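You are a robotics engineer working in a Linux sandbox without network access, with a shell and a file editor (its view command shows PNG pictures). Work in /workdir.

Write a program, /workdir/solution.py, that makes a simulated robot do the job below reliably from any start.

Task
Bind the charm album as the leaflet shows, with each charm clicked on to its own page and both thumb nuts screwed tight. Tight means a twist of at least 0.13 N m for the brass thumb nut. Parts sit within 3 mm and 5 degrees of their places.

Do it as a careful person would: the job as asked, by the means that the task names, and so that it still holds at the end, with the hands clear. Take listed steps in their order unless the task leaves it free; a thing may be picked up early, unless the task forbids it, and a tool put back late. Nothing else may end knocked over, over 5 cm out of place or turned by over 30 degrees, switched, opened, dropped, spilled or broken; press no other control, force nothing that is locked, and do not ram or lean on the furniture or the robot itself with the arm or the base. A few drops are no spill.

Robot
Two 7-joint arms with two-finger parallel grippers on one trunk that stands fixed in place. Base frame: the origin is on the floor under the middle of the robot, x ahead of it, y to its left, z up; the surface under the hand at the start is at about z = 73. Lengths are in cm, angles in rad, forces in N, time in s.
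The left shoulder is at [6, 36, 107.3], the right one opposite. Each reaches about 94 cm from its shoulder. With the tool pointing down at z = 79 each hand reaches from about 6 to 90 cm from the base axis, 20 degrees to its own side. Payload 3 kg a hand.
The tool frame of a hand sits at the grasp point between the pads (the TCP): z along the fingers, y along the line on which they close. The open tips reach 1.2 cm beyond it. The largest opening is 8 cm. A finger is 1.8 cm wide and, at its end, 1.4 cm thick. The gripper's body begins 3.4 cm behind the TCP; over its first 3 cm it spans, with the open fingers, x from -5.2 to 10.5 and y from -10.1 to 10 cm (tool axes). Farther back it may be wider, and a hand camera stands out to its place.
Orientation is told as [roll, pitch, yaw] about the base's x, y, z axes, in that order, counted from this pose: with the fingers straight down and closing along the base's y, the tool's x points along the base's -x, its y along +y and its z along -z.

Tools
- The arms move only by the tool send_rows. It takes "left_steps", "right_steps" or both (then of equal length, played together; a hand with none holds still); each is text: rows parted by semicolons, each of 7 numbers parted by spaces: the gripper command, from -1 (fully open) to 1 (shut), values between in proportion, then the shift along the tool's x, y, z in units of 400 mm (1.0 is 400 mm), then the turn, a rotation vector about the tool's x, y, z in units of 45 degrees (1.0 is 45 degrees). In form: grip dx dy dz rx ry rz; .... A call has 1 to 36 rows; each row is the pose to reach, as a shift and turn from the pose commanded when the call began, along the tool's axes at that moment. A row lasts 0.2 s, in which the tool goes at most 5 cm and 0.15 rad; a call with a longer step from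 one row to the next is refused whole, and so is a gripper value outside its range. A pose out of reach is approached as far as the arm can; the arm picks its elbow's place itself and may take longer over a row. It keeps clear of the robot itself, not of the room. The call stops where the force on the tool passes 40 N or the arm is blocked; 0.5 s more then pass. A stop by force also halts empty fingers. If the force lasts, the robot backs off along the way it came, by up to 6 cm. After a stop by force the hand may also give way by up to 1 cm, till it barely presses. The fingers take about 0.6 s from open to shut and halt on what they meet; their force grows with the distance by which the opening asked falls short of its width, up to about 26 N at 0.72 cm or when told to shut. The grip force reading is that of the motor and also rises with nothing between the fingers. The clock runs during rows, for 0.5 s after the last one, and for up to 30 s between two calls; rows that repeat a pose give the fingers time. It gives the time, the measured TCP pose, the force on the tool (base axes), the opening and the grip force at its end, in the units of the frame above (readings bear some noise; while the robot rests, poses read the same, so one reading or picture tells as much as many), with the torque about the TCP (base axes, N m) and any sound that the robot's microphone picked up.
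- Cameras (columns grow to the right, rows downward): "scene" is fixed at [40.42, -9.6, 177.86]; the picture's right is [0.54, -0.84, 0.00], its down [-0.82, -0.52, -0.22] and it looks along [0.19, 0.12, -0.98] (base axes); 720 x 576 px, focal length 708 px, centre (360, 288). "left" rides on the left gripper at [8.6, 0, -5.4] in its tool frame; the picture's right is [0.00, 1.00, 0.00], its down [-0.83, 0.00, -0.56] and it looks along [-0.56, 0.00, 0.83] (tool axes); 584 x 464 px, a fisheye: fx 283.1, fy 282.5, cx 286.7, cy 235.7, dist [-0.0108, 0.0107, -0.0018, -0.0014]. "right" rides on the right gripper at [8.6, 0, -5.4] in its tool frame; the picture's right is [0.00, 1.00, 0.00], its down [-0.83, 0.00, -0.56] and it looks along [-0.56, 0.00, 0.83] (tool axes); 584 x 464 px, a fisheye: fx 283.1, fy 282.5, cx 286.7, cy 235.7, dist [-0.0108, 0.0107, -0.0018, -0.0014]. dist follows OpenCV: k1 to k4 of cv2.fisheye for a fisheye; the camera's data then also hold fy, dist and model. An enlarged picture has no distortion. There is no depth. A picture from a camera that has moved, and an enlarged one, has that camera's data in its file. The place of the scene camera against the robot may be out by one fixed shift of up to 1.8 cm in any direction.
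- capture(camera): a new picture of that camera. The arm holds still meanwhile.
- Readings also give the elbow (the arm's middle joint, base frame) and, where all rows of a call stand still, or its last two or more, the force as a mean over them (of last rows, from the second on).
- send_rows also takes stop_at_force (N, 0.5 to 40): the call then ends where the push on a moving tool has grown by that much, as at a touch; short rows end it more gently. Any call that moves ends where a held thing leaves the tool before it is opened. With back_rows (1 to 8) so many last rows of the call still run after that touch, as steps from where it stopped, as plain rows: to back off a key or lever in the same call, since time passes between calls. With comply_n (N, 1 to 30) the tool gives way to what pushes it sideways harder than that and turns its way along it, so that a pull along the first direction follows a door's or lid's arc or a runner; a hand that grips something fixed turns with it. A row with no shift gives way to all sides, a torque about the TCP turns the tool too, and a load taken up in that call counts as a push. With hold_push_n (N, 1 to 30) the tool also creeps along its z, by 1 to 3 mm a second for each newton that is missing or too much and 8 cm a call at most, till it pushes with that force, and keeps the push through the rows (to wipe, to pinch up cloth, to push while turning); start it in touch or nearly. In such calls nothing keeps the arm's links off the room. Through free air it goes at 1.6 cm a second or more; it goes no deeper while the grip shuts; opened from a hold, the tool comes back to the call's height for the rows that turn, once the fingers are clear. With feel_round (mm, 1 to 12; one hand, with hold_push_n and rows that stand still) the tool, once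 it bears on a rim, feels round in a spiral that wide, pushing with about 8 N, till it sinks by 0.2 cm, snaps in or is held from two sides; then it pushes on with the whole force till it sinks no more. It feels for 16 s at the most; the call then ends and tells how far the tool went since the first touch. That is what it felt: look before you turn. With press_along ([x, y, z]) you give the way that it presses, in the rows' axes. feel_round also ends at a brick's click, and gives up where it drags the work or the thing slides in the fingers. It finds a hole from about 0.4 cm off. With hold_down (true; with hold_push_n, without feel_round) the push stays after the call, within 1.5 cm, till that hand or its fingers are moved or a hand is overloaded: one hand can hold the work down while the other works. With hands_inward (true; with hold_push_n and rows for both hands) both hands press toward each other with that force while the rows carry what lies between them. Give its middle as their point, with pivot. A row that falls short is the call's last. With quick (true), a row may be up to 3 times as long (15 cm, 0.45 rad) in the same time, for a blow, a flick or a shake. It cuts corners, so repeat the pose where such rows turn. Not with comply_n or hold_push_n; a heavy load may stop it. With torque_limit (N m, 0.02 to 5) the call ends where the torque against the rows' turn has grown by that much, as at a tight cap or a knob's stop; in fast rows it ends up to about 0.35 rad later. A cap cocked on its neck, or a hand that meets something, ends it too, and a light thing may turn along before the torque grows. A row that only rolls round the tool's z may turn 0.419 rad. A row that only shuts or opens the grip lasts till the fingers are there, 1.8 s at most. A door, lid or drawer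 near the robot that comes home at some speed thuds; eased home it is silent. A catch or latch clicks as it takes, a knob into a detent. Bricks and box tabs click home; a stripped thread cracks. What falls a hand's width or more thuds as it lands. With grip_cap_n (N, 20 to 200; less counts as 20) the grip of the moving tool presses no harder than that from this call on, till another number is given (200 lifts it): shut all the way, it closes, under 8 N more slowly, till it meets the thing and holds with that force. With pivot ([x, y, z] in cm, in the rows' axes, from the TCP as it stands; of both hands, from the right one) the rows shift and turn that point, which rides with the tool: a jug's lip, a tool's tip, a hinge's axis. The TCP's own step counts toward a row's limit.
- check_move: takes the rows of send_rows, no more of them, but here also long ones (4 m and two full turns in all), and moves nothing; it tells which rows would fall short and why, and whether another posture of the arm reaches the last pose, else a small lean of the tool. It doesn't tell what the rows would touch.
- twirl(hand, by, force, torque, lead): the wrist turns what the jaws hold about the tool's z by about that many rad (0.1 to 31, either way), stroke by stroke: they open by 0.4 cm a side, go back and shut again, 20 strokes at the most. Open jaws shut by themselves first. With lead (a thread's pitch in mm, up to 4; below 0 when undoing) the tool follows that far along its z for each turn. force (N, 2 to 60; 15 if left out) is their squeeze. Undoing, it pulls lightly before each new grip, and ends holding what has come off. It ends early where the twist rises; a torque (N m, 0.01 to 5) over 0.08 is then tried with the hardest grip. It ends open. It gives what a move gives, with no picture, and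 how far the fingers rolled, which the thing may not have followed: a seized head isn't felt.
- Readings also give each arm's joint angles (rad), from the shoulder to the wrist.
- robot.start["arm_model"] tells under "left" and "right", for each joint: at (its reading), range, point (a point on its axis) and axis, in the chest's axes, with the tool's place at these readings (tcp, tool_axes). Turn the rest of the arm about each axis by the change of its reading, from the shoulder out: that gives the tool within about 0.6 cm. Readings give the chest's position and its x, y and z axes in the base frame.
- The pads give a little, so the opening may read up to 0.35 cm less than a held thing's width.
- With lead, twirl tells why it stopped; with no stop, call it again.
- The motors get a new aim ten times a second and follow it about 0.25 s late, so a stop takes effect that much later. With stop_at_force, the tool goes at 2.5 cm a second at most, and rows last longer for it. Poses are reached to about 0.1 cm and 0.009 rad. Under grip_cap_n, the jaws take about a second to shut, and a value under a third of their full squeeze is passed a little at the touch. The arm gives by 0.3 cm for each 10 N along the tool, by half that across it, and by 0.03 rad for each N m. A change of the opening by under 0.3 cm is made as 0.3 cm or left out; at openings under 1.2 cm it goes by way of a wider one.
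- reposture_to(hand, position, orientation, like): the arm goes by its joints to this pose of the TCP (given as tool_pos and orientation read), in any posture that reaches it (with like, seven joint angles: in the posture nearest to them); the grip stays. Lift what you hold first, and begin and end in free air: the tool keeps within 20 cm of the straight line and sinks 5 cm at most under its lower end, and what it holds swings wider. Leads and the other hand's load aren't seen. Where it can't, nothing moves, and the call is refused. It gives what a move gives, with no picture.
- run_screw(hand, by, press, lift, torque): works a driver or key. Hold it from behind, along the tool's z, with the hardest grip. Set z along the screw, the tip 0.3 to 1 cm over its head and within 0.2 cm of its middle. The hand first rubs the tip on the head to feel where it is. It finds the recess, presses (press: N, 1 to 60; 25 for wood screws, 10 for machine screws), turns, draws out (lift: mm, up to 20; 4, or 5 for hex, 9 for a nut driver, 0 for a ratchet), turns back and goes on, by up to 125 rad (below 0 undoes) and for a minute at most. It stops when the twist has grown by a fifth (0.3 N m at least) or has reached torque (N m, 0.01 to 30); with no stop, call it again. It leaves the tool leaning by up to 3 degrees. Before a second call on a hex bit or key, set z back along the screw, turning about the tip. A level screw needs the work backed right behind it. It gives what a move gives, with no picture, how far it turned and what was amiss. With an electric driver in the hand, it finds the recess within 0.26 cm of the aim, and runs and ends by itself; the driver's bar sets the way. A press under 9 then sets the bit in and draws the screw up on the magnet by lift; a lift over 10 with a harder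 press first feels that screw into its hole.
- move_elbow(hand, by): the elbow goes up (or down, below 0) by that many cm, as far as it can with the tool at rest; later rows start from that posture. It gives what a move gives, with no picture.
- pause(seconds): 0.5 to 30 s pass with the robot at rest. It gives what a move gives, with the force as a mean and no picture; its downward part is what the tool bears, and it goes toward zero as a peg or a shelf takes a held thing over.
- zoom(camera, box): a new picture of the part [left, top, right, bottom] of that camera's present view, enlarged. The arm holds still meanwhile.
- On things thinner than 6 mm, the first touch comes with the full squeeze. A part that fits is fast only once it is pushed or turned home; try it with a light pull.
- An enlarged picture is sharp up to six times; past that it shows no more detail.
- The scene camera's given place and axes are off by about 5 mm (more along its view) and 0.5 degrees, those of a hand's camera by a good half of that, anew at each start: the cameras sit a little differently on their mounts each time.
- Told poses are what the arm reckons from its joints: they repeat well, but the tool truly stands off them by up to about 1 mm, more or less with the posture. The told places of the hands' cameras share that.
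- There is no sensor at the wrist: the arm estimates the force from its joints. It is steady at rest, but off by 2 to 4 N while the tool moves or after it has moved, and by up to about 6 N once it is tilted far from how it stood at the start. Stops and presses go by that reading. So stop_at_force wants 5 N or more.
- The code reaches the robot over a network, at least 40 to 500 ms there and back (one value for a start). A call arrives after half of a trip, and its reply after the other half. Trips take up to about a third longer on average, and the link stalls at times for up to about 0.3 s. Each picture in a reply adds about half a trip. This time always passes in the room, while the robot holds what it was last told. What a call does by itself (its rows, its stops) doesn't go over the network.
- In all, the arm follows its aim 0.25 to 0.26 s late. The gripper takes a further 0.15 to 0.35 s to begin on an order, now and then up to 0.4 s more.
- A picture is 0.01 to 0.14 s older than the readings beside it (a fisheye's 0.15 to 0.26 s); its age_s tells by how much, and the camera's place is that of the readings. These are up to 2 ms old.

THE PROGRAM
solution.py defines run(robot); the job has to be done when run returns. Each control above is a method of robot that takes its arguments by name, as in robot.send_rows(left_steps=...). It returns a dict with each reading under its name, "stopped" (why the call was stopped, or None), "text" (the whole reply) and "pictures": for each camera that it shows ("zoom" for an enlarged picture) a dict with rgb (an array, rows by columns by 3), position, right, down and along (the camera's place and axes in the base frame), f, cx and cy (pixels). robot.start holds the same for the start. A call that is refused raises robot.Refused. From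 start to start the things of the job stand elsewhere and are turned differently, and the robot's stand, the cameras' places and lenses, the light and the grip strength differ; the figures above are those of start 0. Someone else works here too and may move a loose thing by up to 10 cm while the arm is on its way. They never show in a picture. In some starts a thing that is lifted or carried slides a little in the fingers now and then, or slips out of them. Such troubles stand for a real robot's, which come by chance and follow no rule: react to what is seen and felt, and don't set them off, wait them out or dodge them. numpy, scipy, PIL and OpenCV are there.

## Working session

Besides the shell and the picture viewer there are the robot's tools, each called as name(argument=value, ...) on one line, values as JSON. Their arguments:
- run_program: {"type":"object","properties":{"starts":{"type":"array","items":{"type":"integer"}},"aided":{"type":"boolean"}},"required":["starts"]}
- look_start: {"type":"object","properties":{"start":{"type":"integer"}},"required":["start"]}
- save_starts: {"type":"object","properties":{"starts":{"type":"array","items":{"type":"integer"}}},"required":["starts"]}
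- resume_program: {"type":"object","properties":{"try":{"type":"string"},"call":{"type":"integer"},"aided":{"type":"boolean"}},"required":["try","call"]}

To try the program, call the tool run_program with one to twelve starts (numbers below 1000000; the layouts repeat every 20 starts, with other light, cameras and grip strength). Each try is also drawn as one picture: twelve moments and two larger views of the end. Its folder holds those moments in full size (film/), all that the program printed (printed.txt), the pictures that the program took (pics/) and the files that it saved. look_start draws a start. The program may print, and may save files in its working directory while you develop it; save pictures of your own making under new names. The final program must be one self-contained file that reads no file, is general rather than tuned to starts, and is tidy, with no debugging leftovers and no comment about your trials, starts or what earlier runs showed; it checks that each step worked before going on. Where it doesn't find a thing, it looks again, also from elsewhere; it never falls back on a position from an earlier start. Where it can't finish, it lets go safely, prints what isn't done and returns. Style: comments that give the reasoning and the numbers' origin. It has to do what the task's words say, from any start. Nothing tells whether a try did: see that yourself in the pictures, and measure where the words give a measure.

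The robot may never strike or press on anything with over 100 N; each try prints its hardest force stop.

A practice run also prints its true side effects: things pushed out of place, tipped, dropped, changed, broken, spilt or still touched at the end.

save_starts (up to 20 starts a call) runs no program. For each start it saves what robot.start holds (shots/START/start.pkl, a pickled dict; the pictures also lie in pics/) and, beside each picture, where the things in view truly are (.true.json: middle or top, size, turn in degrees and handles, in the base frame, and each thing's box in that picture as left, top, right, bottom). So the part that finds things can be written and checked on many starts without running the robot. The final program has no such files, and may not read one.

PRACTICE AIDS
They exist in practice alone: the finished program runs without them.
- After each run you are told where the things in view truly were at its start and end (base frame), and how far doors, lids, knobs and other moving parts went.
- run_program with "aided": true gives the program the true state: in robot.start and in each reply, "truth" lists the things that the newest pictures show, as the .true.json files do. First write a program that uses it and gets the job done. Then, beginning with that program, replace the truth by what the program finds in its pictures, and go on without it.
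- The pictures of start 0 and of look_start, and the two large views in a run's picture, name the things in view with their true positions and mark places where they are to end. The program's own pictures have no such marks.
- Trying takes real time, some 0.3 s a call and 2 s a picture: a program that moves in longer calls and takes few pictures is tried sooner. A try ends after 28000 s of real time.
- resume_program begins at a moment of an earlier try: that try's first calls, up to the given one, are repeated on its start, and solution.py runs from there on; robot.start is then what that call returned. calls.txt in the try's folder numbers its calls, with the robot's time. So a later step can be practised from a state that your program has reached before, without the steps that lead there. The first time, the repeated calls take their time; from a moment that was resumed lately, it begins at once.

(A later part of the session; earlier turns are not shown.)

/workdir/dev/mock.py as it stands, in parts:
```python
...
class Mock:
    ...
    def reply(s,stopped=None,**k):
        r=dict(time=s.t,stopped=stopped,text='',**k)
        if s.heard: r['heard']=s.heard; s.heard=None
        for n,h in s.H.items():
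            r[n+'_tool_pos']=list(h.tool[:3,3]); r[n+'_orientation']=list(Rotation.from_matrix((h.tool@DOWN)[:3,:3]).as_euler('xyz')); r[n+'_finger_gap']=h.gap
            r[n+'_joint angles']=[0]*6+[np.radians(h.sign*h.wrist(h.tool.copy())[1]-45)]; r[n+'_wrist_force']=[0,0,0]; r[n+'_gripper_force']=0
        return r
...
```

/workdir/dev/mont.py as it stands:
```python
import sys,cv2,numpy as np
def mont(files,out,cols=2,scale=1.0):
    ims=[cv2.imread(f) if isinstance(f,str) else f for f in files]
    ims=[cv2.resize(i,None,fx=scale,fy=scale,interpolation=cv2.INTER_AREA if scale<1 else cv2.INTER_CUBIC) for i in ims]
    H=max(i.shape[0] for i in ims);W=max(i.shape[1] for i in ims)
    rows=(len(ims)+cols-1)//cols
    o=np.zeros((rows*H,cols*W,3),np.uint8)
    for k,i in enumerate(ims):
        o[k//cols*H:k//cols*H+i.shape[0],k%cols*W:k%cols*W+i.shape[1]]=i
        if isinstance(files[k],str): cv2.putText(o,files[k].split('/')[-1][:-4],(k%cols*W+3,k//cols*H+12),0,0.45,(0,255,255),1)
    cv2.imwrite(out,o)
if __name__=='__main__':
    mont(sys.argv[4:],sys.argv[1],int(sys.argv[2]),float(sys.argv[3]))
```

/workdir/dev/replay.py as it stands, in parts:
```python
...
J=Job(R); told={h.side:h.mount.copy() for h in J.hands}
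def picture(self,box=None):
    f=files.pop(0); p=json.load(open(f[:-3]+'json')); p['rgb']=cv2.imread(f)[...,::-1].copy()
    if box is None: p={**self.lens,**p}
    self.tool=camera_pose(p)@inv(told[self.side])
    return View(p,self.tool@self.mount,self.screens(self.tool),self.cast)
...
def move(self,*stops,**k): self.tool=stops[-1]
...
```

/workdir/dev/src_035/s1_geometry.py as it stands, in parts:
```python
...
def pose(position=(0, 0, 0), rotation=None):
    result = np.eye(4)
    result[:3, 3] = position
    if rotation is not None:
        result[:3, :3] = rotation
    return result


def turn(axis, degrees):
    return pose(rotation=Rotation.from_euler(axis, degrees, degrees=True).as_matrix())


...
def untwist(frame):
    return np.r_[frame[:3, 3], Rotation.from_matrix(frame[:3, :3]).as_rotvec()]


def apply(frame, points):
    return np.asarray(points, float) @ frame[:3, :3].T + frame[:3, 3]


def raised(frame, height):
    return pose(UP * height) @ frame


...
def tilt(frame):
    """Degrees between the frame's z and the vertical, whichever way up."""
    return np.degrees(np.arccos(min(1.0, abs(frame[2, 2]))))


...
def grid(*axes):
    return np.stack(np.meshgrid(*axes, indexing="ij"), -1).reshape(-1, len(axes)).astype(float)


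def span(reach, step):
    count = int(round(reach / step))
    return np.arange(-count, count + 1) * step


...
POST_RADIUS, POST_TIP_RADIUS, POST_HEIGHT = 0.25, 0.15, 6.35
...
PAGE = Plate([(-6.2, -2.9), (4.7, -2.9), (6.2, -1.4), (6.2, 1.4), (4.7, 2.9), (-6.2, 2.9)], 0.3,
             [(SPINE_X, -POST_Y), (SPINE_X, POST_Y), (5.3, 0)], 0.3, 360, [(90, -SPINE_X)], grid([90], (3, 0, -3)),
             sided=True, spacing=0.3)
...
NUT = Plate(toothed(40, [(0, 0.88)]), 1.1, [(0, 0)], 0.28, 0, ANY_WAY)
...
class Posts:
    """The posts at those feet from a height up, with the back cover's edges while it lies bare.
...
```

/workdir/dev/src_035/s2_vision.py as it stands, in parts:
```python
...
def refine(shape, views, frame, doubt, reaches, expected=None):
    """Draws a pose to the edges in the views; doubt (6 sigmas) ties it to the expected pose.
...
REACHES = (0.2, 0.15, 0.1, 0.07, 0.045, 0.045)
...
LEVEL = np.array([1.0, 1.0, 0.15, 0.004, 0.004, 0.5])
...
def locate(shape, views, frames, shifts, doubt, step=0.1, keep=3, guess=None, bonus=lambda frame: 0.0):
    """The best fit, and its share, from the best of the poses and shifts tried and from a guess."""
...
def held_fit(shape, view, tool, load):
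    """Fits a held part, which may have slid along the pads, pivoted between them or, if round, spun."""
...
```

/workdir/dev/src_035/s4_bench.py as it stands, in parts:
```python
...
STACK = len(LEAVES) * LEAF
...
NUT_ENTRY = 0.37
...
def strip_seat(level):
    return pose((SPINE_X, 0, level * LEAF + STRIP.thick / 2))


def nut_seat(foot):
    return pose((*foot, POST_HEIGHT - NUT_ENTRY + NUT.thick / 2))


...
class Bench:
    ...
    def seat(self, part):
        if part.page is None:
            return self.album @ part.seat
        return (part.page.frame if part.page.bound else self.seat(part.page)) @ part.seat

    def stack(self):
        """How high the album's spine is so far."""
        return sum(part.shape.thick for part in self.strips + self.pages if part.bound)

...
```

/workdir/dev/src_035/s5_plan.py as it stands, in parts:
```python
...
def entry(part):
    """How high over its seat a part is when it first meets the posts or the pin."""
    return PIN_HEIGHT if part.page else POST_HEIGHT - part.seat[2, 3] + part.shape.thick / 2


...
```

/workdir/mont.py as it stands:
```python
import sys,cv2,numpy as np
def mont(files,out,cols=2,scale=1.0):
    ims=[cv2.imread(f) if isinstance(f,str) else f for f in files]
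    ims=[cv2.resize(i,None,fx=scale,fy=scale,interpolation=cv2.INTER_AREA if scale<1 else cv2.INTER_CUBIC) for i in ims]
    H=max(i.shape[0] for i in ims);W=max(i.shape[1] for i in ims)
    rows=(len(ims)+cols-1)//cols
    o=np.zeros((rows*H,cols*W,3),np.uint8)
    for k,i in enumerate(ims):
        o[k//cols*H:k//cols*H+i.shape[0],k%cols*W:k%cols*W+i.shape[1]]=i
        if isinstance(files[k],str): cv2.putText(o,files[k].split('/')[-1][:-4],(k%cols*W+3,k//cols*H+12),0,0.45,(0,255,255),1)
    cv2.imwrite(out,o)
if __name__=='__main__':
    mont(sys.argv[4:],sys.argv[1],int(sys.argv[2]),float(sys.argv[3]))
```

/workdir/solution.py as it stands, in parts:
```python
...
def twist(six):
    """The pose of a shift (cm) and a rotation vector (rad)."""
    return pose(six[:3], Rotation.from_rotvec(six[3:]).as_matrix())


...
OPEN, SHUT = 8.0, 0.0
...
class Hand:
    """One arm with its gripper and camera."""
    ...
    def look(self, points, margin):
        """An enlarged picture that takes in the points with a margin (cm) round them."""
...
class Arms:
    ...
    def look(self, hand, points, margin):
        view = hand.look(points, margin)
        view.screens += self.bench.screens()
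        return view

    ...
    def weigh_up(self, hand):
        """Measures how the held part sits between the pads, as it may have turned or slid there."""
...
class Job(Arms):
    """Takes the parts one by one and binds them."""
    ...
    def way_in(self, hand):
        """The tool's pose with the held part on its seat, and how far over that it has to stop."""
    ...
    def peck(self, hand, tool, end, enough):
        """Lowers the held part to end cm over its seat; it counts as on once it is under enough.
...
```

View /workdir/v/a.png

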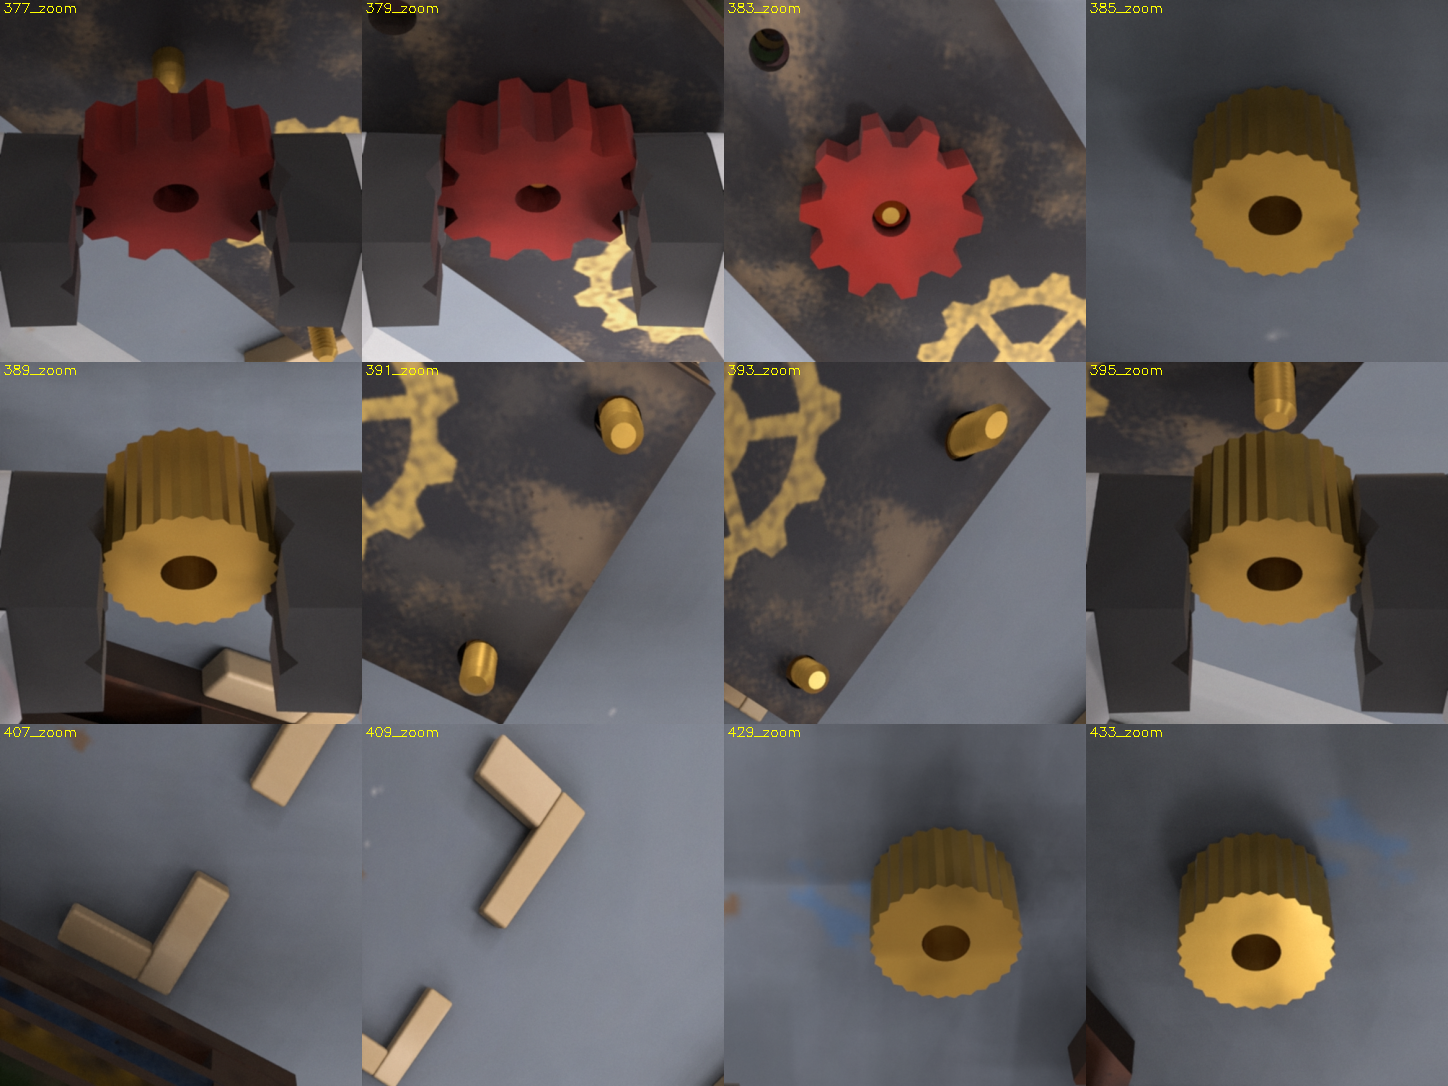

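```bash
cd /workdir; cat dev/replay.py; cat exp/spin2.py; ls runs/040_start8234/film; grep -n "def entry" -A14 src/s5_plan.py src/s4_bench.py; grep -n "def nut_seat" -A8 src/*.py; grep -n "class Posts" -A40 src/*.py | cut -d- -f3- 
```

```text
"""Replays the survey of a try from its saved pictures -> state pickle."""
from lib import *
import lib
run,start=sys.argv[1],sys.argv[2]
class R:
    start=pickle.load(open(f'/workdir/shots/{start}/start.pkl','rb'))
files=[f for f in sorted(glob.glob(f'/workdir/runs/{run}/pics/*.png')) if '/000_' not in f]
J=Job(R); told={h.side:h.mount.copy() for h in J.hands}
def picture(self,box=None):
    f=files.pop(0); p=json.load(open(f[:-3]+'json')); p['rgb']=cv2.imread(f)[...,::-1].copy()
    if box is None: p={**self.lens,**p}
    self.tool=camera_pose(p)@inv(told[self.side])
    return View(p,self.tool@self.mount,self.screens(self.tool),self.cast)
Hand.picture=picture
def move(self,*stops,**k): self.tool=stops[-1]
Hand.move=move
Arms.travel=lambda self,hand,goal:setattr(hand,'tool',goal)
J.survey(); b=J.bench
print(b.board,[(h.mount[:3,3],h.cast) for h in J.hands])
pickle.dump(dict(board=b.board,album=b.album,leaflet=b.leaflet,parts=[{k:v for k,v in vars(p).items() if k not in('shape','page')} for p in b.parts],hands=[dict(mount=h.mount,cast=h.cast) for h in J.hands]),open(f'/workdir/dev/state_{start}.pkl','wb'))
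# the seat fit on the pictures that failed
for p,l in zip(b.strips,range(5)): p.seat=strip_seat(l)
for p in b.strips+b.pages+b.charms[:4]: p.frame=b.seat(p); p.bound=True
for n in ((356,),(358,360)):
    files=[f'/workdir/runs/{run}/pics/{k}_zoom.png' for k in n]; V=[J.hands[1].picture([0]) for _ in n]
    seat=b.seat(b.charms[4]); f,share=fit_seated(b.charms[4],seat,V); print(n,share,untwist(inv(seat)@alike(COG,f,seat))*(1,1,1,57.3,57.3,57.3))

def run(robot):
    st=pickle.load(open('/workdir/shots/7066/start.pkl','rb'))
    robot.start={**st,**{k:v for k,v in robot.start.items() if k!='pictures'}}
    S=pickle.load(open('/workdir/dev/state_7066.pkl','rb'))
    J=Job(robot); b=J.bench
    b.board,b.album,b.leaflet=S['board'],S['album'],S['leaflet']
    for p,d in zip(b.parts,S['parts']): vars(p).update(d)
    for h,d in zip(J.hands,S['hands']): vars(h).update(d); h.opening=h.gap
    for p,l in zip(b.strips,range(5)): p.seat=strip_seat(l)
    for p in b.strips+b.pages+b.charms[:4]: p.frame=b.seat(p); p.bound=True
    cog,h=b.charms[4],J.hands[1]
    cog.frame,cog.held=None,True; h.part,h.width,h.opening=cog,2.8,SHUT
    h.load=pose((0,0,0.92))@turn('x',180); J.weigh_up(h)
    J.set_on=lambda hand:None
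    J.persist(J.click,cog)
    for angle in (12,-17):
        J.spin(cog,angle)
        J.persist(J.click,cog)
    J.persist(J.clear_hands)
00_0s.png
01_25s.png
02_66s.png
03_113s.png
04_148s.png
05_188s.png
06_234s.png
07_291s.png
08_363s.png
09_510s.png
10_631s.png
11_761s.png
src/s5_plan.py:109:def entry(part):
src/s5_plan.py-110-    """How high over its seat a part is when it first meets the posts or the pin."""
src/s5_plan.py-111-    return PIN_HEIGHT if part.page else POST_HEIGHT - part.seat[2, 3] + part.shape.thick / 2
src/s5_plan.py-112-
src/s5_plan.py-113-
src/s5_plan.py-114-def placing(part, hand, load, width, seat, terrain):
src/s5_plan.py-115-    """The best way to bring a held part to its seat, or None.
src/s5_plan.py-116-
src/s5_plan.py-117-    Gives the cost, the tool's pose with the part on the seat, and how far over that the hand has to let
src/s5_plan.py-118-    go because its body would meet the posts. Once past their ledge, a strip or a page slides down by
src/s5_plan.py-119-    itself; a charm or a nut has to be brought all the way.
src/s5_plan.py-120-    """
src/s5_plan.py-121-    shape = part.shape
src/s5_plan.py-122-    most = np.clip(entry(part) - LEDGE - 0.4, 0.65, 2.2) if len(shape.holes) > 1 else 0.0
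src/s5_plan.py-123-    if shape is NUT and (tilt(load) > 3 or norm(load[:2, 3]) > 0.2):
src/s4_bench.py:66:def nut_seat(foot):
src/s4_bench.py-67-    return pose((*foot, POST_HEIGHT - NUT_ENTRY + NUT.thick / 2))
src/s4_bench.py-68-
src/s4_bench.py-69-
src/s4_bench.py-70-@lru_cache(maxsize=None)
src/s4_bench.py-71-def skin(boxes, spacing):
src/s4_bench.py-72-    """Points over all faces of some boxes but their backs (low z, toward the wrist)."""
src/s4_bench.py-73-    points = []
src/s4_bench.py-74-    for low, high in boxes:
src/s1_geometry.py:192:class Posts:
    """The posts at those feet from a height up, with the back cover's edges while it lies bare.

    The origin lies between their ledges, since a search takes its scale from there.
    """

    period = 360
    ORIGIN = np.array([SPINE_X, 0, POST_HEIGHT - LEDGE])

    def __init__(self, feet, height):
        self.feet, self.height = feet, height

    def edges(self, eyes):
        points, tangents = [], []
        if self.height == 0:
            flat = np.abs(PAGE.points[:, 0] - SPINE_X) > 0.31
            points, tangents = [at_height(PAGE.points[flat])], [at_height(PAGE.tangents[flat])]
        heights = np.linspace(self.height + 0.1, POST_HEIGHT - 0.25, 20)
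        for foot in self.feet:
            ray = (eyes.mean(0) + self.ORIGIN)[:2] - foot
            near = np.degrees(np.arctan2(ray[1], ray[0]))
            for flank in foot + polar(POST_RADIUS, (near - 90, near + 90)):
                points.append(np.c_[np.tile(flank, (len(heights), 1)), heights])
                tangents.append(np.tile(UP, (len(heights), 1)))
            # The tip is a ring, and the ledge a dark arc on the near side.
            arcs = [(POST_TIP_RADIUS, POST_HEIGHT, np.arange(0, 360, 22.5))]
            if self.height < POST_HEIGHT - LEDGE:
                arcs.append((POST_RADIUS, POST_HEIGHT - LEDGE, near + span(60, 10)))
            for radius, height, angles in arcs:
                points.append(at_height(foot + polar(radius, angles), height))
                tangents.append(at_height(polar(1, angles - 90)))
        points = np.vstack(points) - self.ORIGIN
        return points, np.vstack(tangents), np.ones((len(eyes), len(points)), bool)


class Lines:
    """Straight edges, each given by its two ends, that show from any side."""

    period = 360

    def __init__(self, ends, spacing):
```

```bash
cd /workdir; cat src/s3_hands.py
```

```text
# --------------------------------------------------------------------------- hands

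DOWN = pose(rotation=np.diag([-1.0, 1.0, -1.0]))
TIP = 1.2
OPEN, SHUT = 8.0, 0.0


def tool_pose(position, yaw=0.0, swing=(0, 0, 0)):
    """The tool pointing down, turned by yaw (degrees), then leant by a level rotation vector."""
    return twist(np.r_[position, swing]) @ turn("z", yaw) @ DOWN


def swing_of(tool):
    axis = np.cross(-UP, tool[:3, 2])
    return axis / max(norm(axis), 1e-9) * np.arctan2(norm(axis), -tool[2, 2])


# The hand as boxes (low corner, high corner) in the tool's frame, measured in the other hand's pictures:
# the body in two steps, the block on its back, the camera and its stalk, and the wrist.
BODY = [((-1.9, -10.2, -5.5), (1.9, 10.2, -3.4)), ((-2.8, -10.4, -11.0), (2.8, 10.4, -5.5)),
        ((-5.2, -1.8, -8.5), (-2.8, 1.8, -4.3)), ((7.2, -2.2, -8.4), (10.9, 2.2, -4.6)),
        ((2.8, -0.8, -10.0), (7.2, 0.8, -7.0)), ((-4.4, -4.4, -14.0), (4.4, 4.4, -10.7)),
        ((-7.5, -4.5, -24.0), (7.5, 4.5, -14.0)), ((-4.5, -8.5, -24.0), (4.5, 8.5, -14.0))]


def finger_boxes(gap, thick, top, end, wide=0.9):
    return [((-wide, gap / 2, top), (wide, gap / 2 + thick, end)),
            ((-wide, -gap / 2 - thick, top), (wide, -gap / 2, end))]


def finger_ends(gap):
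    return finger_boxes(gap, 1.4, -0.6, TIP)


def finger_roots(gap):
    return finger_boxes(gap, 2.6, -3.4, -0.6, wide=1.05)


def pad_edges(gap):
    """The edges of the open pads that the hand's own camera sees, as fitted in enlarged pictures."""
    ends = np.array([((0.845, 0.98, -0.4), (0.845, 0.98, 0.85)), ((0.75, 0.83, -0.59), (-0.7, 0.83, -0.59)),
                     ((-0.895, 0.2, -0.56), (-0.895, 0.6, -0.56)),
                     ((0.845, 0.25, 0.985), (0.845, 0.75, 0.985))]) + (0, gap / 2, 0)
    return Lines(np.vstack([ends, ends * (1, -1, 1)]), 0.06)


class Hand:
    """One arm with its gripper and camera."""

    def __init__(self, robot, side):
        self.robot, self.side, self.sign = robot, side, 1 if side == "left" else -1
        self.shoulder = (np.array(robot.start["chest position"])
                         + robot.start["arm_model"][side]["point"][0] @ np.array(robot.start["chest axes"]))
        self.lens = robot.start["pictures"][side]
        # What it holds: the part, its pose in the tool's frame and its width between the jaws.
        self.opening, self.part, self.load, self.width = OPEN, None, None, None
        self.sounds, self.beyond, self.cast = [], [], None
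        # Out at its own side and low enough for the upper arm to lean ahead; upright, it lets the elbow swing round.
        self.home = tool_pose(self.shoulder + (50, 24 * self.sign, -16))
        self.note(robot.start)
        self.mount = inv(self.tool) @ camera_pose(self.lens)

    def note(self, reply):
        angles = reply[self.side + "_orientation"]
        self.tool = pose(reply[self.side + "_tool_pos"], Rotation.from_euler("xyz", angles).as_matrix()) @ DOWN
        self.gap, self.joints = reply[self.side + "_finger_gap"], reply[self.side + "_joint angles"]
        self.roll = self.sign * (np.degrees(self.joints[6]) + 45)
        self.sounds += re.findall(r"\w+", str(reply.get("heard", "")))
        self.reply = reply
        return reply["stopped"]

    def ask(self, control, **arguments):
        try:
            return getattr(self.robot, control)(**arguments)
        except self.robot.Refused as refusal:
            # A call can also be broken off half way, so the arm's place is read anew.
            with suppress(self.robot.Refused):
                self.note(self.robot.pause(seconds=0.5))
            raise Trouble(f"the {self.side} arm refused {control}: {refusal}") from refusal

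    def holds(self):
        """The pads give by up to 0.35 cm, and they sink between a charm's teeth by a little more."""
        return self.part is not None and max(0.2, self.width - 0.65) < self.gap < self.width + 0.3

    def check_grip(self):
        if self.part and not self.holds():
            raise Trouble(f"the {self.part.name} is not in the {self.side} hand as it should be")

    def is_out(self):
        return apart(self.tool, self.home)[0] > 2

    def wrist(self, tool):
        """The tool's yaw, and how far that is from the middle of the last joint's range.

        That joint runs from -209 to 119 degrees, so its middle is 45 degrees off the arm's own heading.
        """
        out = tool[:2, 3] - self.shoulder[:2]
        middle = np.degrees(np.arctan2(out[1], out[0])) - 45 * self.sign
        near = self.roll if tool is self.tool else 0.0
        off = near + wrap(heading(twist(np.r_[0, 0, 0, -swing_of(tool)]) @ tool @ DOWN) - middle - near)
        return middle + off, off

    def stretch(self, tool):
        """Shoulder to wrist, which is 21 cm behind the TCP and 8.8 cm off the tool's axis (arm_model)."""
        out = tool[:3, 3] - 21 * tool[:3, 2] - self.shoulder
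        along = out @ tool[:3, 2]
        return np.hypot(along, norm(out - along * tool[:3, 2]) - 8.8)

    def reaches(self, tool, spare=None):
        """Within the arm's 72 cm and the last joint's range, and not where it fell short.

        There is more to spare while the hand is empty, so that a plan still holds once the part is measured.
        """
        spare = spare or (1 if self.part else 2)
        return (self.stretch(tool) < 72 - spare and abs(self.wrist(tool)[1]) < 164 - 7 * spare
                and not any(np.less(apart(tool, other), (7, 12)).all() for other in self.beyond))

    def way(self, stops, step, spin):
        """Poses through the stops, at most step cm and spin rad apart, that keep the wrist in its range."""
        poses = []
        for a, b in zip([self.tool] + stops, stops):
            ends = np.array([np.r_[t[:3, 3], self.wrist(t)[0], swing_of(t)] for t in (a, b)])
            change = ends[1] - ends[0]
            count = max(norm(change[:3]) / step, (np.radians(abs(change[3])) + norm(change[4:])) / spin)
            between = np.linspace(*ends, int(count) + 2)[1:]
            poses += [tool_pose(row[:3], row[3], row[4:]) for row in between]
        return poses

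    def rows(self, poses):
        units = np.repeat([40.0, np.pi / 4], 3)
        rows = [np.r_[1 - self.opening / 4, untwist(inv(self.tool) @ p) / units] for p in poses]
        return {self.side + "_steps": "; ".join(" ".join(f"{v:.5f}" for v in row) for row in rows)}

    def move(self, *stops, step=4.8, grip=None, **options):
        """Sets the jaws first if asked, then goes through the stops. Gives why it stopped early, or None."""
        poses = self.way(list(stops), step, 0.14) + [stops[-1]]
        if grip is not None:
            self.opening, poses = grip, [self.tool] * 2 + poses
        while poses:
            # A row's turn is counted from the call's start, so a call has to end short of a half turn.
            count = next((i for i, p in enumerate(poses[:36]) if apart(self.tool, p)[1] > 160), 36)
            stopped = self.note(self.ask("send_rows", **self.rows(poses[:count]), **options))
            if stopped:
                return stopped
            poses = poses[count:]
        return None

    def touch(self, *stops, step=0.3):
        """Moves gently, and stops at a push of 7 N: the force reading itself wanders by up to 4."""
        return self.move(*stops, step=step, stop_at_force=7)

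    def unwind(self):
        """Brings the elbow back upright: move by move it drifts aside, till the first joint is at its stop."""
        if abs(self.joints[2]) > 0.5:
            angles = Rotation.from_matrix((self.tool @ DOWN)[:3, :3]).as_euler("xyz")
            with suppress(Trouble):
                self.note(self.ask("reposture_to", hand=self.side, position=list(self.tool[:3, 3]),
                                   orientation=list(angles), like=[0, 0.3, 0, 2.2, 0, 0.7, 0]))
            debug("unwound", self.side, self.joints)

    def screens(self, tool):
        """Boxes that hide things from the camera: the fingers, the gripper's body and, last, what they hold."""
        boxes = np.array(finger_ends(self.gap) + finger_roots(self.gap) + BODY[:2])
        screens = [(tool @ pose((low + high) / 2), (high - low) / 2 + 0.08) for low, high in boxes]
        return screens + ([(tool @ self.load, self.part.shape.box() + 0.15)] if self.part else [])

    def picture(self, box=None):
        """A view placed by the arm's own reading, so that seeing and moving share their errors."""
        if box is None:
            picture = self.ask("capture", camera=self.side)["pictures"][self.side]
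        else:
            picture = self.ask("zoom", camera=self.side, box=box)["pictures"]["zoom"]
        return View(picture, self.tool @ self.mount, self.screens(self.tool), self.cast)

    def look(self, points, margin):
        """An enlarged picture that takes in the points with a margin (cm) round them."""
        corners = (np.reshape(points, (-1, 1, 3)) + margin * np.vstack([np.eye(3), -np.eye(3)])).reshape(-1, 3)
        places = pixels(self.lens, apply(inv(self.tool @ self.mount), corners))
        size = self.lens["rgb"].shape[1::-1]
        low = np.clip(places.min(0), 0, np.subtract(size, 40))
        high = np.clip(places.max(0), low + 40, size)
        return self.picture([int(v) for v in (*low, *high)])


def fit_mount(mount, pads, pad_shots, page, page_shots):
    """Where a camera truly sits on its hand. A shot is a view with the tool's pose.

    The pads, which ride with the tool, fix the camera's place; a page that lies level and is seen from
    several places fixes how it is turned. Gives the mount, the page's pose and the share of edges that fit.
    """
    for reach in REACHES:
        traced = []
        for shape, (view, tool) in [(pads, s) for s in pad_shots] + [(PAGE, s) for s in page_shots]:
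            view.camera = tool @ mount
            frame = page if shape is PAGE else tool
            points, tangents = visible_edges(shape, frame, view)
            planes, found = view.trace(apply(frame, points), tangents @ frame[:3, :3].T,
                                       reach if shape is PAGE else min(reach, 0.07))
            traced.append((shape, tool, points[found], planes[found]))

        def changed(x):
            return mount @ twist(x[:6]), page @ twist([*x[6:9], 0, 0, x[9]])

        def misses(x):
            camera, lying = changed(x)
            return np.concatenate([
                (apply(inv(camera) @ (inv(tool) @ lying if shape is PAGE else np.eye(4)), points) * planes).sum(1)
                for shape, tool, points, planes in traced] + [0.01 * x])

        fit = least_squares(misses, np.zeros(10), loss="cauchy", f_scale=reach / 4)
        mount, page = changed(fit.x)
    return mount, page, float(np.mean(np.abs(fit.fun) < 0.03))
```

View /workdir/runs/040_start8234/film.png

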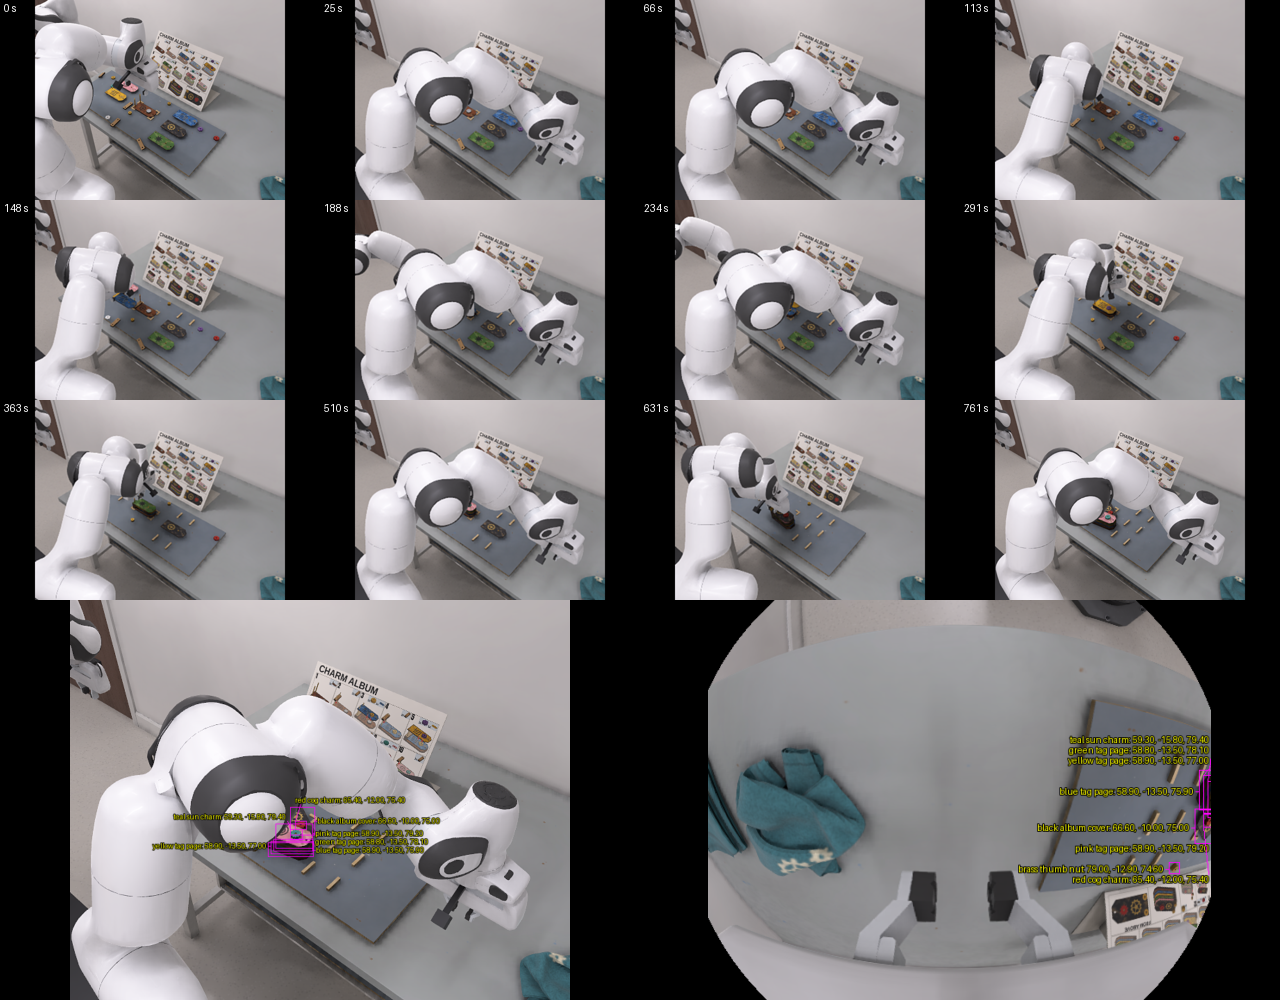

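save_starts(starts=[8234])

```text
shots/8234: start.pkl, pics/000_scene.true.json, pics/000_right.true.json, pics/000_left.true.json
```

```bash
cd /workdir/dev; sed -i '/^# the seat fit on the pictures that failed/,$d' replay.py; cat lib.py | head -30; cat > r8234.py <<'EOF'
import sys
sys.argv=['x','040_start8234','8234']
exec(open('replay.py').read())
for p,l in zip(b.strips,range(5)): p.seat=strip_seat(l)
for p in b.strips+b.pages+b.charms: p.frame=b.seat(p); p.bound=True
h=J.hands[1]
D=(1,1,1,57.3,57.3,57.3)
def pic(k):
    global files
    files=[f'/workdir/runs/{run}/pics/{k}_zoom.png']; return h.picture([0])
nut=b.nuts[0]; nut.seat=nut_seat(PAGE.holes[0]); 
h.gap=2*NUT.radius
print('POST',POST_HEIGHT,'ENTRY',NUT_ENTRY,'thick',NUT.thick,'entry',entry(nut),'stack',STACK, 'board',b.board[:3,3])
load=pose((0,0,0.9))@turn('x',180)
for k in (389,395):
    v=pic(k); load,share=held_fit(NUT,v,h.tool,load); print(k,share,load[:3,3],tilt(h.tool@load),'tool',h.tool[:3,3],tilt(h.tool), 'nut in board',apply(inv(b.board),(h.tool@load)[:3,3]))
V=[pic(391),pic(393)]
album=b.board
shape, expected = Posts(list(PAGE.holes[:2]), b.stack()), album @ pose(Posts.ORIGIN)
doubt=LEVEL * (1, 1, 1, 1, 1, 0.006)
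frame, share = locate(shape, V, [expected], grid(span(0.5, 0.05), span(0.5, 0.05), span(0.15, 0.05)), doubt, 0.05, guess=expected)
print('posts',share,untwist(inv(expected)@frame)*D)
alone = [refine(shape, [view], frame, doubt * (1, 1, 0.02, 1, 1, 1), REACHES, expected) for view in V]
for one,f in alone: print(f,untwist(inv(expected)@one)*D)
print(PAGE.holes)
EOF
python3 r8234.py; cd ..; grep -n "NUT_ENTRY\|POST_HEIGHT\b" src/s1* src/s4* | head -20; grep -h "peck" runs/03[34]*/printed.txt | tail -30
```

```text
import glob,pickle,json,time,sys
import mont
def debug(*a,**k): pass
for f in sorted(glob.glob('/workdir/src/s[0-9]_*.py')): exec(compile(open(f).read(),f,'exec'))
np.set_printoptions(precision=3,suppress=True,linewidth=170)
STARTS=(0,2,3,4,5,7,11,13,14,15)
def load(s): return pickle.load(open(f'/workdir/runs/006_start{s}/log.pkl','rb'))
def draw(view,shape,frame,im=None,col=(255,0,255)):
    im=view.rgb[...,::-1].copy() if im is None else im
    P,_=visible_edges(shape,frame,view)
    for u in view.project(apply(frame,P)): cv2.circle(im,tuple((u*16).astype(int)),24,col,-1,cv2.LINE_AA,4)
    return im
def dbg(run,n):
    d=pickle.load(open(glob.glob(f'/workdir/runs/{run}*/d{n:03d}.pkl')[0],'rb'))
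    d['V']=[View(dict(p,rgb=cv2.imdecode(p['png'],1)),c,s) for p,c,s in d['views']]
    return d
[[ 0.008  1.     0.    66.002]
 [-1.     0.008  0.    -7.913]
 [ 0.     0.     1.    74.787]
 [ 0.     0.     0.     1.   ]] [(array([ 8.281, -0.208, -5.426]), array([124.418, 127.958, 137.016], dtype=float32)), (array([ 8.965, -0.375, -5.718]), array([100.023, 102.832, 110.786], dtype=float32))]
POST 6.35 ENTRY 0.37 thick 1.1 entry 0.37000000000000033 stack 5.5 board [66.002 -7.913 74.787]
389 0.9310344827586207 [ 0.103 -0.014  0.866] 0.4007624086063352 tool [56.54  -8.045 78.121] 0.2820287162301811 nut in board [ 0.122 -9.548  2.468]
395 0.9166666666666666 [ 0.121 -0.013  0.858] 0.0851695925186667 tool [64.103 -2.728 83.635] 0.294751082577021 nut in board [-5.127 -1.963  7.99 ]
posts 0.9508928571428571 [0.082 0.046 0.041 0.028 0.007 0.006]
0.8660714285714286 [ 0.079  0.041  0.    -0.005 -0.006 -0.03 ]
0.9732142857142857 [ 0.082  0.048  0.     0.007 -0.011  0.033]
[[-5.3 -2. ]
 [-5.3  2. ]
 [ 5.3  0. ]]
src/s1_geometry.py:166:POST_RADIUS, POST_TIP_RADIUS, POST_HEIGHT = 0.25, 0.15, 6.35
src/s1_geometry.py:199:    ORIGIN = np.array([SPINE_X, 0, POST_HEIGHT - LEDGE])
src/s1_geometry.py:209:        heights = np.linspace(self.height + 0.1, POST_HEIGHT - 0.25, 20)
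src/s1_geometry.py:217:            arcs = [(POST_TIP_RADIUS, POST_HEIGHT, np.arange(0, 360, 22.5))]
src/s1_geometry.py:218:            if self.height < POST_HEIGHT - LEDGE:
src/s1_geometry.py:219:                arcs.append((POST_RADIUS, POST_HEIGHT - LEDGE, near + span(60, 10)))
src/s4_bench.py:30:NUT_ENTRY = 0.37
src/s4_bench.py:67:    return pose((*foot, POST_HEIGHT - NUT_ENTRY + NUT.thick / 2))
src/s4_bench.py:189:            cover.append(np.vstack([at_height(ring), at_height(ring, POST_HEIGHT)]))
 226      peck [0. 0.] [0.02 0.03] 0.54 4.45 0.65 [-0.3  2.6  0. ]
 262      peck [0. 0.] [0.06 0.06] 0.11 0.65 -0.4 [-0.4  0.2  0.9]
 303      peck [0. 0.] [-0.03 -0.02] 0.08 4.15 0.05 [0.1 3.2 0.8]
 332      peck [0. 0.] [-0.01 -0.05] 0.61 3.35 0.58 [-1.4  2.   0.7]
 363      peck [0. 0.] [ 0.07 -0.1 ] 0.01 0.65 -0.4 [-0.9  3.7  3.4]
 428      peck [0. 0.] [ 0.04 -0.01] 0.02 3.05 0.05 [-1.4  3.5  0. ]
 459      peck [0. 0.] [-0.05 -0.04] 0.54 2.25 0.58 [0.8 2.9 0.8]
 490      peck [0. 0.] [ 0.03 -0.09] -0.01 0.65 -0.4 [-0.3  2.8  3.4]
 531      peck [0. 0.] [ 0.05 -0.05] 0.02 1.95 0.05 [-1.6  1.3  2.1]
 560      peck [0. 0.] [0.02 0.04] 0.72 1.15 0.66 [-1.1  0.4  1.3]
 590      peck [0. 0.] [-0.01  0.01] 0.07 0.65 -0.4 [-0.9 -0.2  1.6]
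 628      peck [0. 0.] [0.   0.01] 0.09 0.37 -0.4 [0.9 2.4 1.9]
 962      peck [0. 0.] [ 0.02 -0.04] 0.18 0.37 -0.4 [-0.7  2.2 -1.2]
  98      peck [0. 0.] [-0.04 -0.07] 1.96 6.35 1.9 [-0.4  0.1  2.8]
 126      peck [0. 0.] [0.04 0.05] 4.58 5.55 1.76 [ 0.2 -0.7  2. ]
 159      peck [0. 0.] [0.1  0.09] 0.03 0.65 -0.4 [ 0.5 -0.1  2.1]
 195      peck [0. 0.] [-0.06 -0.04] 4.3 5.25 0.89 [-0.7 -1.8  1.1]
 230      peck [0. 0.] [0.05 0.02] 0.67 4.45 0.72 [-1.9 -1.2 -2. ]
 265      peck [0. 0.] [0.04 0.  ] 0.09 0.65 -0.4 [ 0.6 -0.8  3.4]
 303      peck [0. 0.] [0.01 0.05] 0.06 4.15 0.05 [-2.1 -2.   0.3]
 337      peck [0. 0.] [0.   0.07] 0.65 3.35 0.6 [0.2 0.1 2.6]
 372      peck [0. 0.] [ 0.03 -0.03] 0.0 0.65 -0.4 [-0.4 -0.1  0. ]
 402      peck [0. 0.] [-0.05 -0.05] 2.13 3.05 0.05 [-0.6 -1.2  1.4]
 436      peck [0. 0.] [ 0.04 -0.01] 0.22 2.25 0.16 [ 0.  -1.5  0.7]
 465      peck [0. 0.] [ 0.1  -0.03] 0.03 0.65 -0.4 [-0.1  0.1  0.5]
 495      peck [0. 0.] [ 0.04 -0.04] 0.06 1.95 0.05 [-1.2  1.4  1.2]
 520      peck [0. 0.] [-0.02 -0.03] 0.61 1.15 0.53 [-2.2 -1.6 -0.3]
 555      peck [0. 0.] [0.04 0.08] 0.13 0.65 -0.4 [ 0.9 -0.9  2.9]
 593      peck [0. 0.] [ 0.01 -0.  ] 0.08 0.37 -0.4 [-1.1 -0.1  0.1]
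 845      peck [0. 0.] [0.05 0.04] 0.07 0.37 -0.4 [-0.1  0.2  2.1]
```

```bash
cd /workdir; cat >> dev/r8234.py <<'EOF'
frame = frame @ twist(np.mean([untwist(inv(frame) @ one) * (fits > 0.6) for one, fits in alone], 0) / 2)
S=pickle.load(open('/workdir/dev/state_8234.pkl','rb')); S['album']=frame@pose(-Posts.ORIGIN); S['load']=load
pickle.dump(S,open('/workdir/dev/state_8234.pkl','wb')); print(S['album'])
EOF
(cd dev; python3 r8234.py | tail -5); cat > exp/nut_a.py <<'EOF'

def setup(robot):
    st=pickle.load(open('/workdir/shots/8234/start.pkl','rb'))
    robot.start={**st,**{k:v for k,v in robot.start.items() if k!='pictures'}}
    S=pickle.load(open('/workdir/dev/state_8234.pkl','rb'))
    J=Job(robot); b=J.bench
    b.board,b.album,b.leaflet=S['board'],S['album'],S['leaflet']
    for p,d in zip(b.parts,S['parts']): vars(p).update(d)
    for h,d in zip(J.hands,S['hands']): vars(h).update(d); h.opening=h.gap
    for p,l in zip(b.strips,range(5)): p.seat=strip_seat(l)
    for p in b.strips+b.pages+b.charms: p.frame=b.seat(p); p.bound=True
    print([n.frame[:3,3] for n in b.nuts])
    nut=min(b.nuts,key=lambda n:norm(n.frame[:2,3]-(56.5,-8))); h=J.hands[1]
    for n in b.nuts: n.seat=nut_seat(PAGE.holes[0])
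    nut.frame,nut.held=None,True; h.part,h.width,h.opening=nut,1.8,SHUT
    h.load=S['load']
    return J,b,h,nut
EOF
cat > exp/nut_1.py <<'EOF'

def run(robot):
    J,b,h,nut=setup(robot)
    J.weigh_up(h)
    tool,short=J.way_in(h)
    print('aim',tool[:3,3],short,'now',h.tool[:3,3],h.reply['right_wrist_force'])
    note=Hand.note
    def loud(self,reply):
        print('   ',reply['text'][:200].replace('\n',' | '),reply.get('heard'),reply['right_wrist_force'],reply['right_moment'],reply['right_tool_pos']); return note(self,reply)
    Hand.note=loud
    try: J.peck(h,tool,-0.4,entry(nut)/2)
    except Trouble as t: print(t)
    J.weigh_up(h)
    h.picture(); h.look(apply(h.tool,(0,0,1.5)),3.0)
EOF
cat mk.sh; cat exp/dbg.py | head -40; ./mk.sh exp/dbg.py exp/nut_a.py exp/nut_1.py; tail -20 solution.py; python3 -c "import ast;ast.parse(open('solution.py').read())"
```

```text
 [ 5.3  0. ]]
[[ 0.008  1.    -0.    66.05 ]
 [-1.     0.008  0.    -7.994]
 [ 0.     0.     1.    74.807]
 [ 0.     0.     0.     1.   ]]
#!/bin/sh
# usage: mk.sh [extra files]  -> solution.py
cat src/s[0-9]_*.py "$@" > solution.py && python3 -c "import ast;ast.parse(open('solution.py').read())"

import pickle
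np.set_printoptions(precision=2,suppress=True,linewidth=170)
_N=[0]; _T=[0.0]; LIMIT=2200
_note=Hand.note
def _noted(self,reply):
    _T[0]=reply['time']
    if _T[0]>LIMIT: raise SystemExit('dev time limit')
    return _note(self,reply)
Hand.note=_noted
def change(a,b): return untwist(inv(a)@b)*(1,1,1,57.3,57.3,57.3)
def debug(*a,view=None,shape=None,frame=None,job=None,**extra):
    tag='    '
    if job is not None:
        b=job.bench
        pickle.dump(dict(board=b.board,album=b.album,leaflet=b.leaflet,parts=[{k:v for k,v in vars(p).items() if k not in('shape','page')} for p in b.parts],hands=[dict(mount=h.mount,opening=h.opening,beyond=h.beyond) for h in job.hands]),open('state_%04d.pkl'%_T[0],'wb'))
    if view is not None:
        ims=[]; vs=view if isinstance(view,list) else [view]
        for v in vs:
            im=v.rgb[...,::-1].copy()
            if shape is not None and frame is not None:
                P,_=visible_edges(shape,frame,v)
                for u in v.project(apply(frame,P)): cv2.circle(im,tuple(int(x) for x in u*16),20,(255,0,255),-1,cv2.LINE_AA,4)
            ims.append(im)
        _N[0]+=1; tag='d%03d'%_N[0]
        hh=max(i.shape[0] for i in ims)
        cv2.imwrite(tag+'_'+a[0]+'.jpg',np.hstack([np.pad(i,((0,hh-i.shape[0]),(0,0),(0,0))) for i in ims]))
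        pickle.dump(dict(views=[(dict(v.picture,rgb=None,png=cv2.imencode('.jpg',v.rgb,[1,97])[1]),v.camera,v.screens) for v in vs],frame=frame,args=a,**extra),open(tag+'.pkl','wb'))
    print('%4d'%_T[0],tag,*[round(float(x),2) if isinstance(x,(float,np.floating)) else np.array(x) if isinstance(x,(tuple,list)) else x for x in a])

    print([n.frame[:3,3] for n in b.nuts])
    nut=min(b.nuts,key=lambda n:norm(n.frame[:2,3]-(56.5,-8))); h=J.hands[1]
    for n in b.nuts: n.seat=nut_seat(PAGE.holes[0])
    nut.frame,nut.held=None,True; h.part,h.width,h.opening=nut,1.8,SHUT
    h.load=S['load']
    return J,b,h,nut

def run(robot):
    J,b,h,nut=setup(robot)
    J.weigh_up(h)
    tool,short=J.way_in(h)
    print('aim',tool[:3,3],short,'now',h.tool[:3,3],h.reply['right_wrist_force'])
    note=Hand.note
    def loud(self,reply):
        print('   ',reply['text'][:200].replace('\n',' | '),reply.get('heard'),reply['right_wrist_force'],reply['right_moment'],reply['right_tool_pos']); return note(self,reply)
    Hand.note=loud
    try: J.peck(h,tool,-0.4,entry(nut)/2)
    except Trouble as t: print(t)
    J.weigh_up(h)
    h.picture(); h.look(apply(h.tool,(0,0,1.5)),3.0)
```

resume_program(try="040_start8234", call=352)

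```text
start 8234: the program ran to its end; ended at 600 s after 5 calls; force stops 0; side effects: alb nut is still touched; picture: runs/042_start8234/film.png
truly, at the start (base frame, cm): spine strip middle [72.1, 32.7, 74.2], turned -60.0 degrees; blue tag page middle [74.0, -28.0, 75.5], turned -90.0 degrees; spine strip middle [55.4, 32.9, 74.2], turned -126.0 degrees; yellow tag page middle [64.5, 12.0, 75.5], turned -90.0 degrees; spine strip middle [49.8, -2.6, 74.5], turned 97.0 degrees; green tag page middle [55.0, -28.0, 75.5], turned -90.0 degrees; spine strip middle [62.5, 1.2, 74.5], turned 90.0 degrees; pink tag page middle [74.0, 12.0, 75.5], turned -90.0 degrees; spine strip middle [48.0, -21.4, 74.3], turned 151.0 degrees; black album cover middle [64.5, -28.0, 75.5], turned -90.0 degrees; gold ring charm middle [74.4, 25.1, 74.5], turned -26.0 degrees; purple flower charm middle [73.0, -37.4, 74.5], turned 72.0 degrees; white hexagon charm middle [49.7, 2.8, 74.5], turned 87.0 degrees; teal sun charm middle [68.9, 19.3, 74.5], turned -156.0 degrees; red cog charm middle [73.0, -46.4, 74.5], turned 137.0 degrees; brass thumb nut middle [77.5, -14.7, 74.6], turned 39.0 degrees
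truly, at the end (base frame, cm): spine strip middle [66.0, -2.7, 78.3], turned -89.0 degrees; blue tag page middle [66.2, -8.0, 75.9], turned -88.0 degrees; spine strip middle [66.0, -2.7, 79.4], turned -89.0 degrees; yellow tag page middle [66.1, -8.0, 77.0], turned -89.0 degrees; spine strip middle [66.1, -2.7, 76.2], turned 91.0 degrees; green tag page middle [66.1, -8.0, 78.1], turned -89.0 degrees; spine strip middle [66.0, -2.7, 75.1], turned 91.0 degrees; pink tag page middle [66.1, -8.0, 79.2], turned -89.0 degrees; spine strip middle [66.0, -2.7, 77.3], turned -90.0 degrees; black album cover middle [66.0, -8.1, 80.3], turned -90.0 degrees; gold ring charm middle [66.3, -10.4, 76.2], turned -8.0 degrees; purple flower charm middle [66.1, -10.4, 77.2], turned 90.0 degrees; white hexagon charm middle [66.1, -10.4, 78.3], turned 90.0 degrees; teal sun charm middle [66.1, -10.4, 79.4], turned -150.0 degrees; red cog charm middle [66.0, -10.5, 80.6], turned 161.0 degrees; brass thumb nut middle [77.5, -14.7, 74.6], turned 39.0 degrees
[array([ 77.51, -14.53,  74.74]), array([59.03, -3.51, 74.74])]
 596 d001 held thumb nut 0.97 [ 0.13 -0.01  0.85] [ 0.01  0.    0.01  0.11 -0.07  0.  ] 1.73 31.2
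aim [64.12 -2.63 82.19] 0.0 now [64.1  -2.65 83.62] [1.1, 2.3, -1.3]
    time: 599.0 | left_tool_pos: [56.17, 59.92, 91.46] | left_orientation: [0.0, 0.0, -0.003] | left_wrist_force: [-1.2, 0.0, -1.7] | left_moment: [0.0, 0.07, -0.15] | left_finger_gap: 6.41 | left_gripper_force: 0.1 |  None [0.2, 1.8, 1.3] [-0.18, 0.2, -0.13] [64.13, -2.6, 82.29]
 599      peck [0. 0.] [0.01 0.03] 0.1 0.37 -0.4 [0.2 1.8 1.3]
 599 d002 held thumb nut 0.98 [ 0.15 -0.02  0.84] [ 0.02  0.    0.01 -0.01 -0.01 -0.  ] 1.73 31.2
```

```bash
cd /workdir; cat > exp/nut_2.py <<'EOF'

def run(robot):
    J,b,h,nut=setup(robot)
    J.weigh_up(h)
    tool,short=J.way_in(h)
    print('aim',tool[:3,3],short,'now',h.tool[:3,3],h.reply['right_wrist_force'])
    note=Hand.note
    def loud(self,reply):
        print('   ',reply['time'],reply['stopped'],reply.get('heard'),reply['right_wrist_force'],reply['right_moment'],reply['right_tool_pos']); return note(self,reply)
    Hand.note=loud
    try: J.peck(h,tool,-0.4,-1)
    except Trouble as t: print(t)
    J.weigh_up(h)
    h.look(apply(h.tool,(0,0,1.5)),3.0)
    h.move(raised(h.tool,1.5),step=1.0)
    J.weigh_up(h)
    h.look(apply(h.tool,(0,0,1.5)),3.0); h.picture()
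EOF
./mk.sh exp/dbg.py exp/nut_a.py exp/nut_2.py
```

```text
(no output)
```

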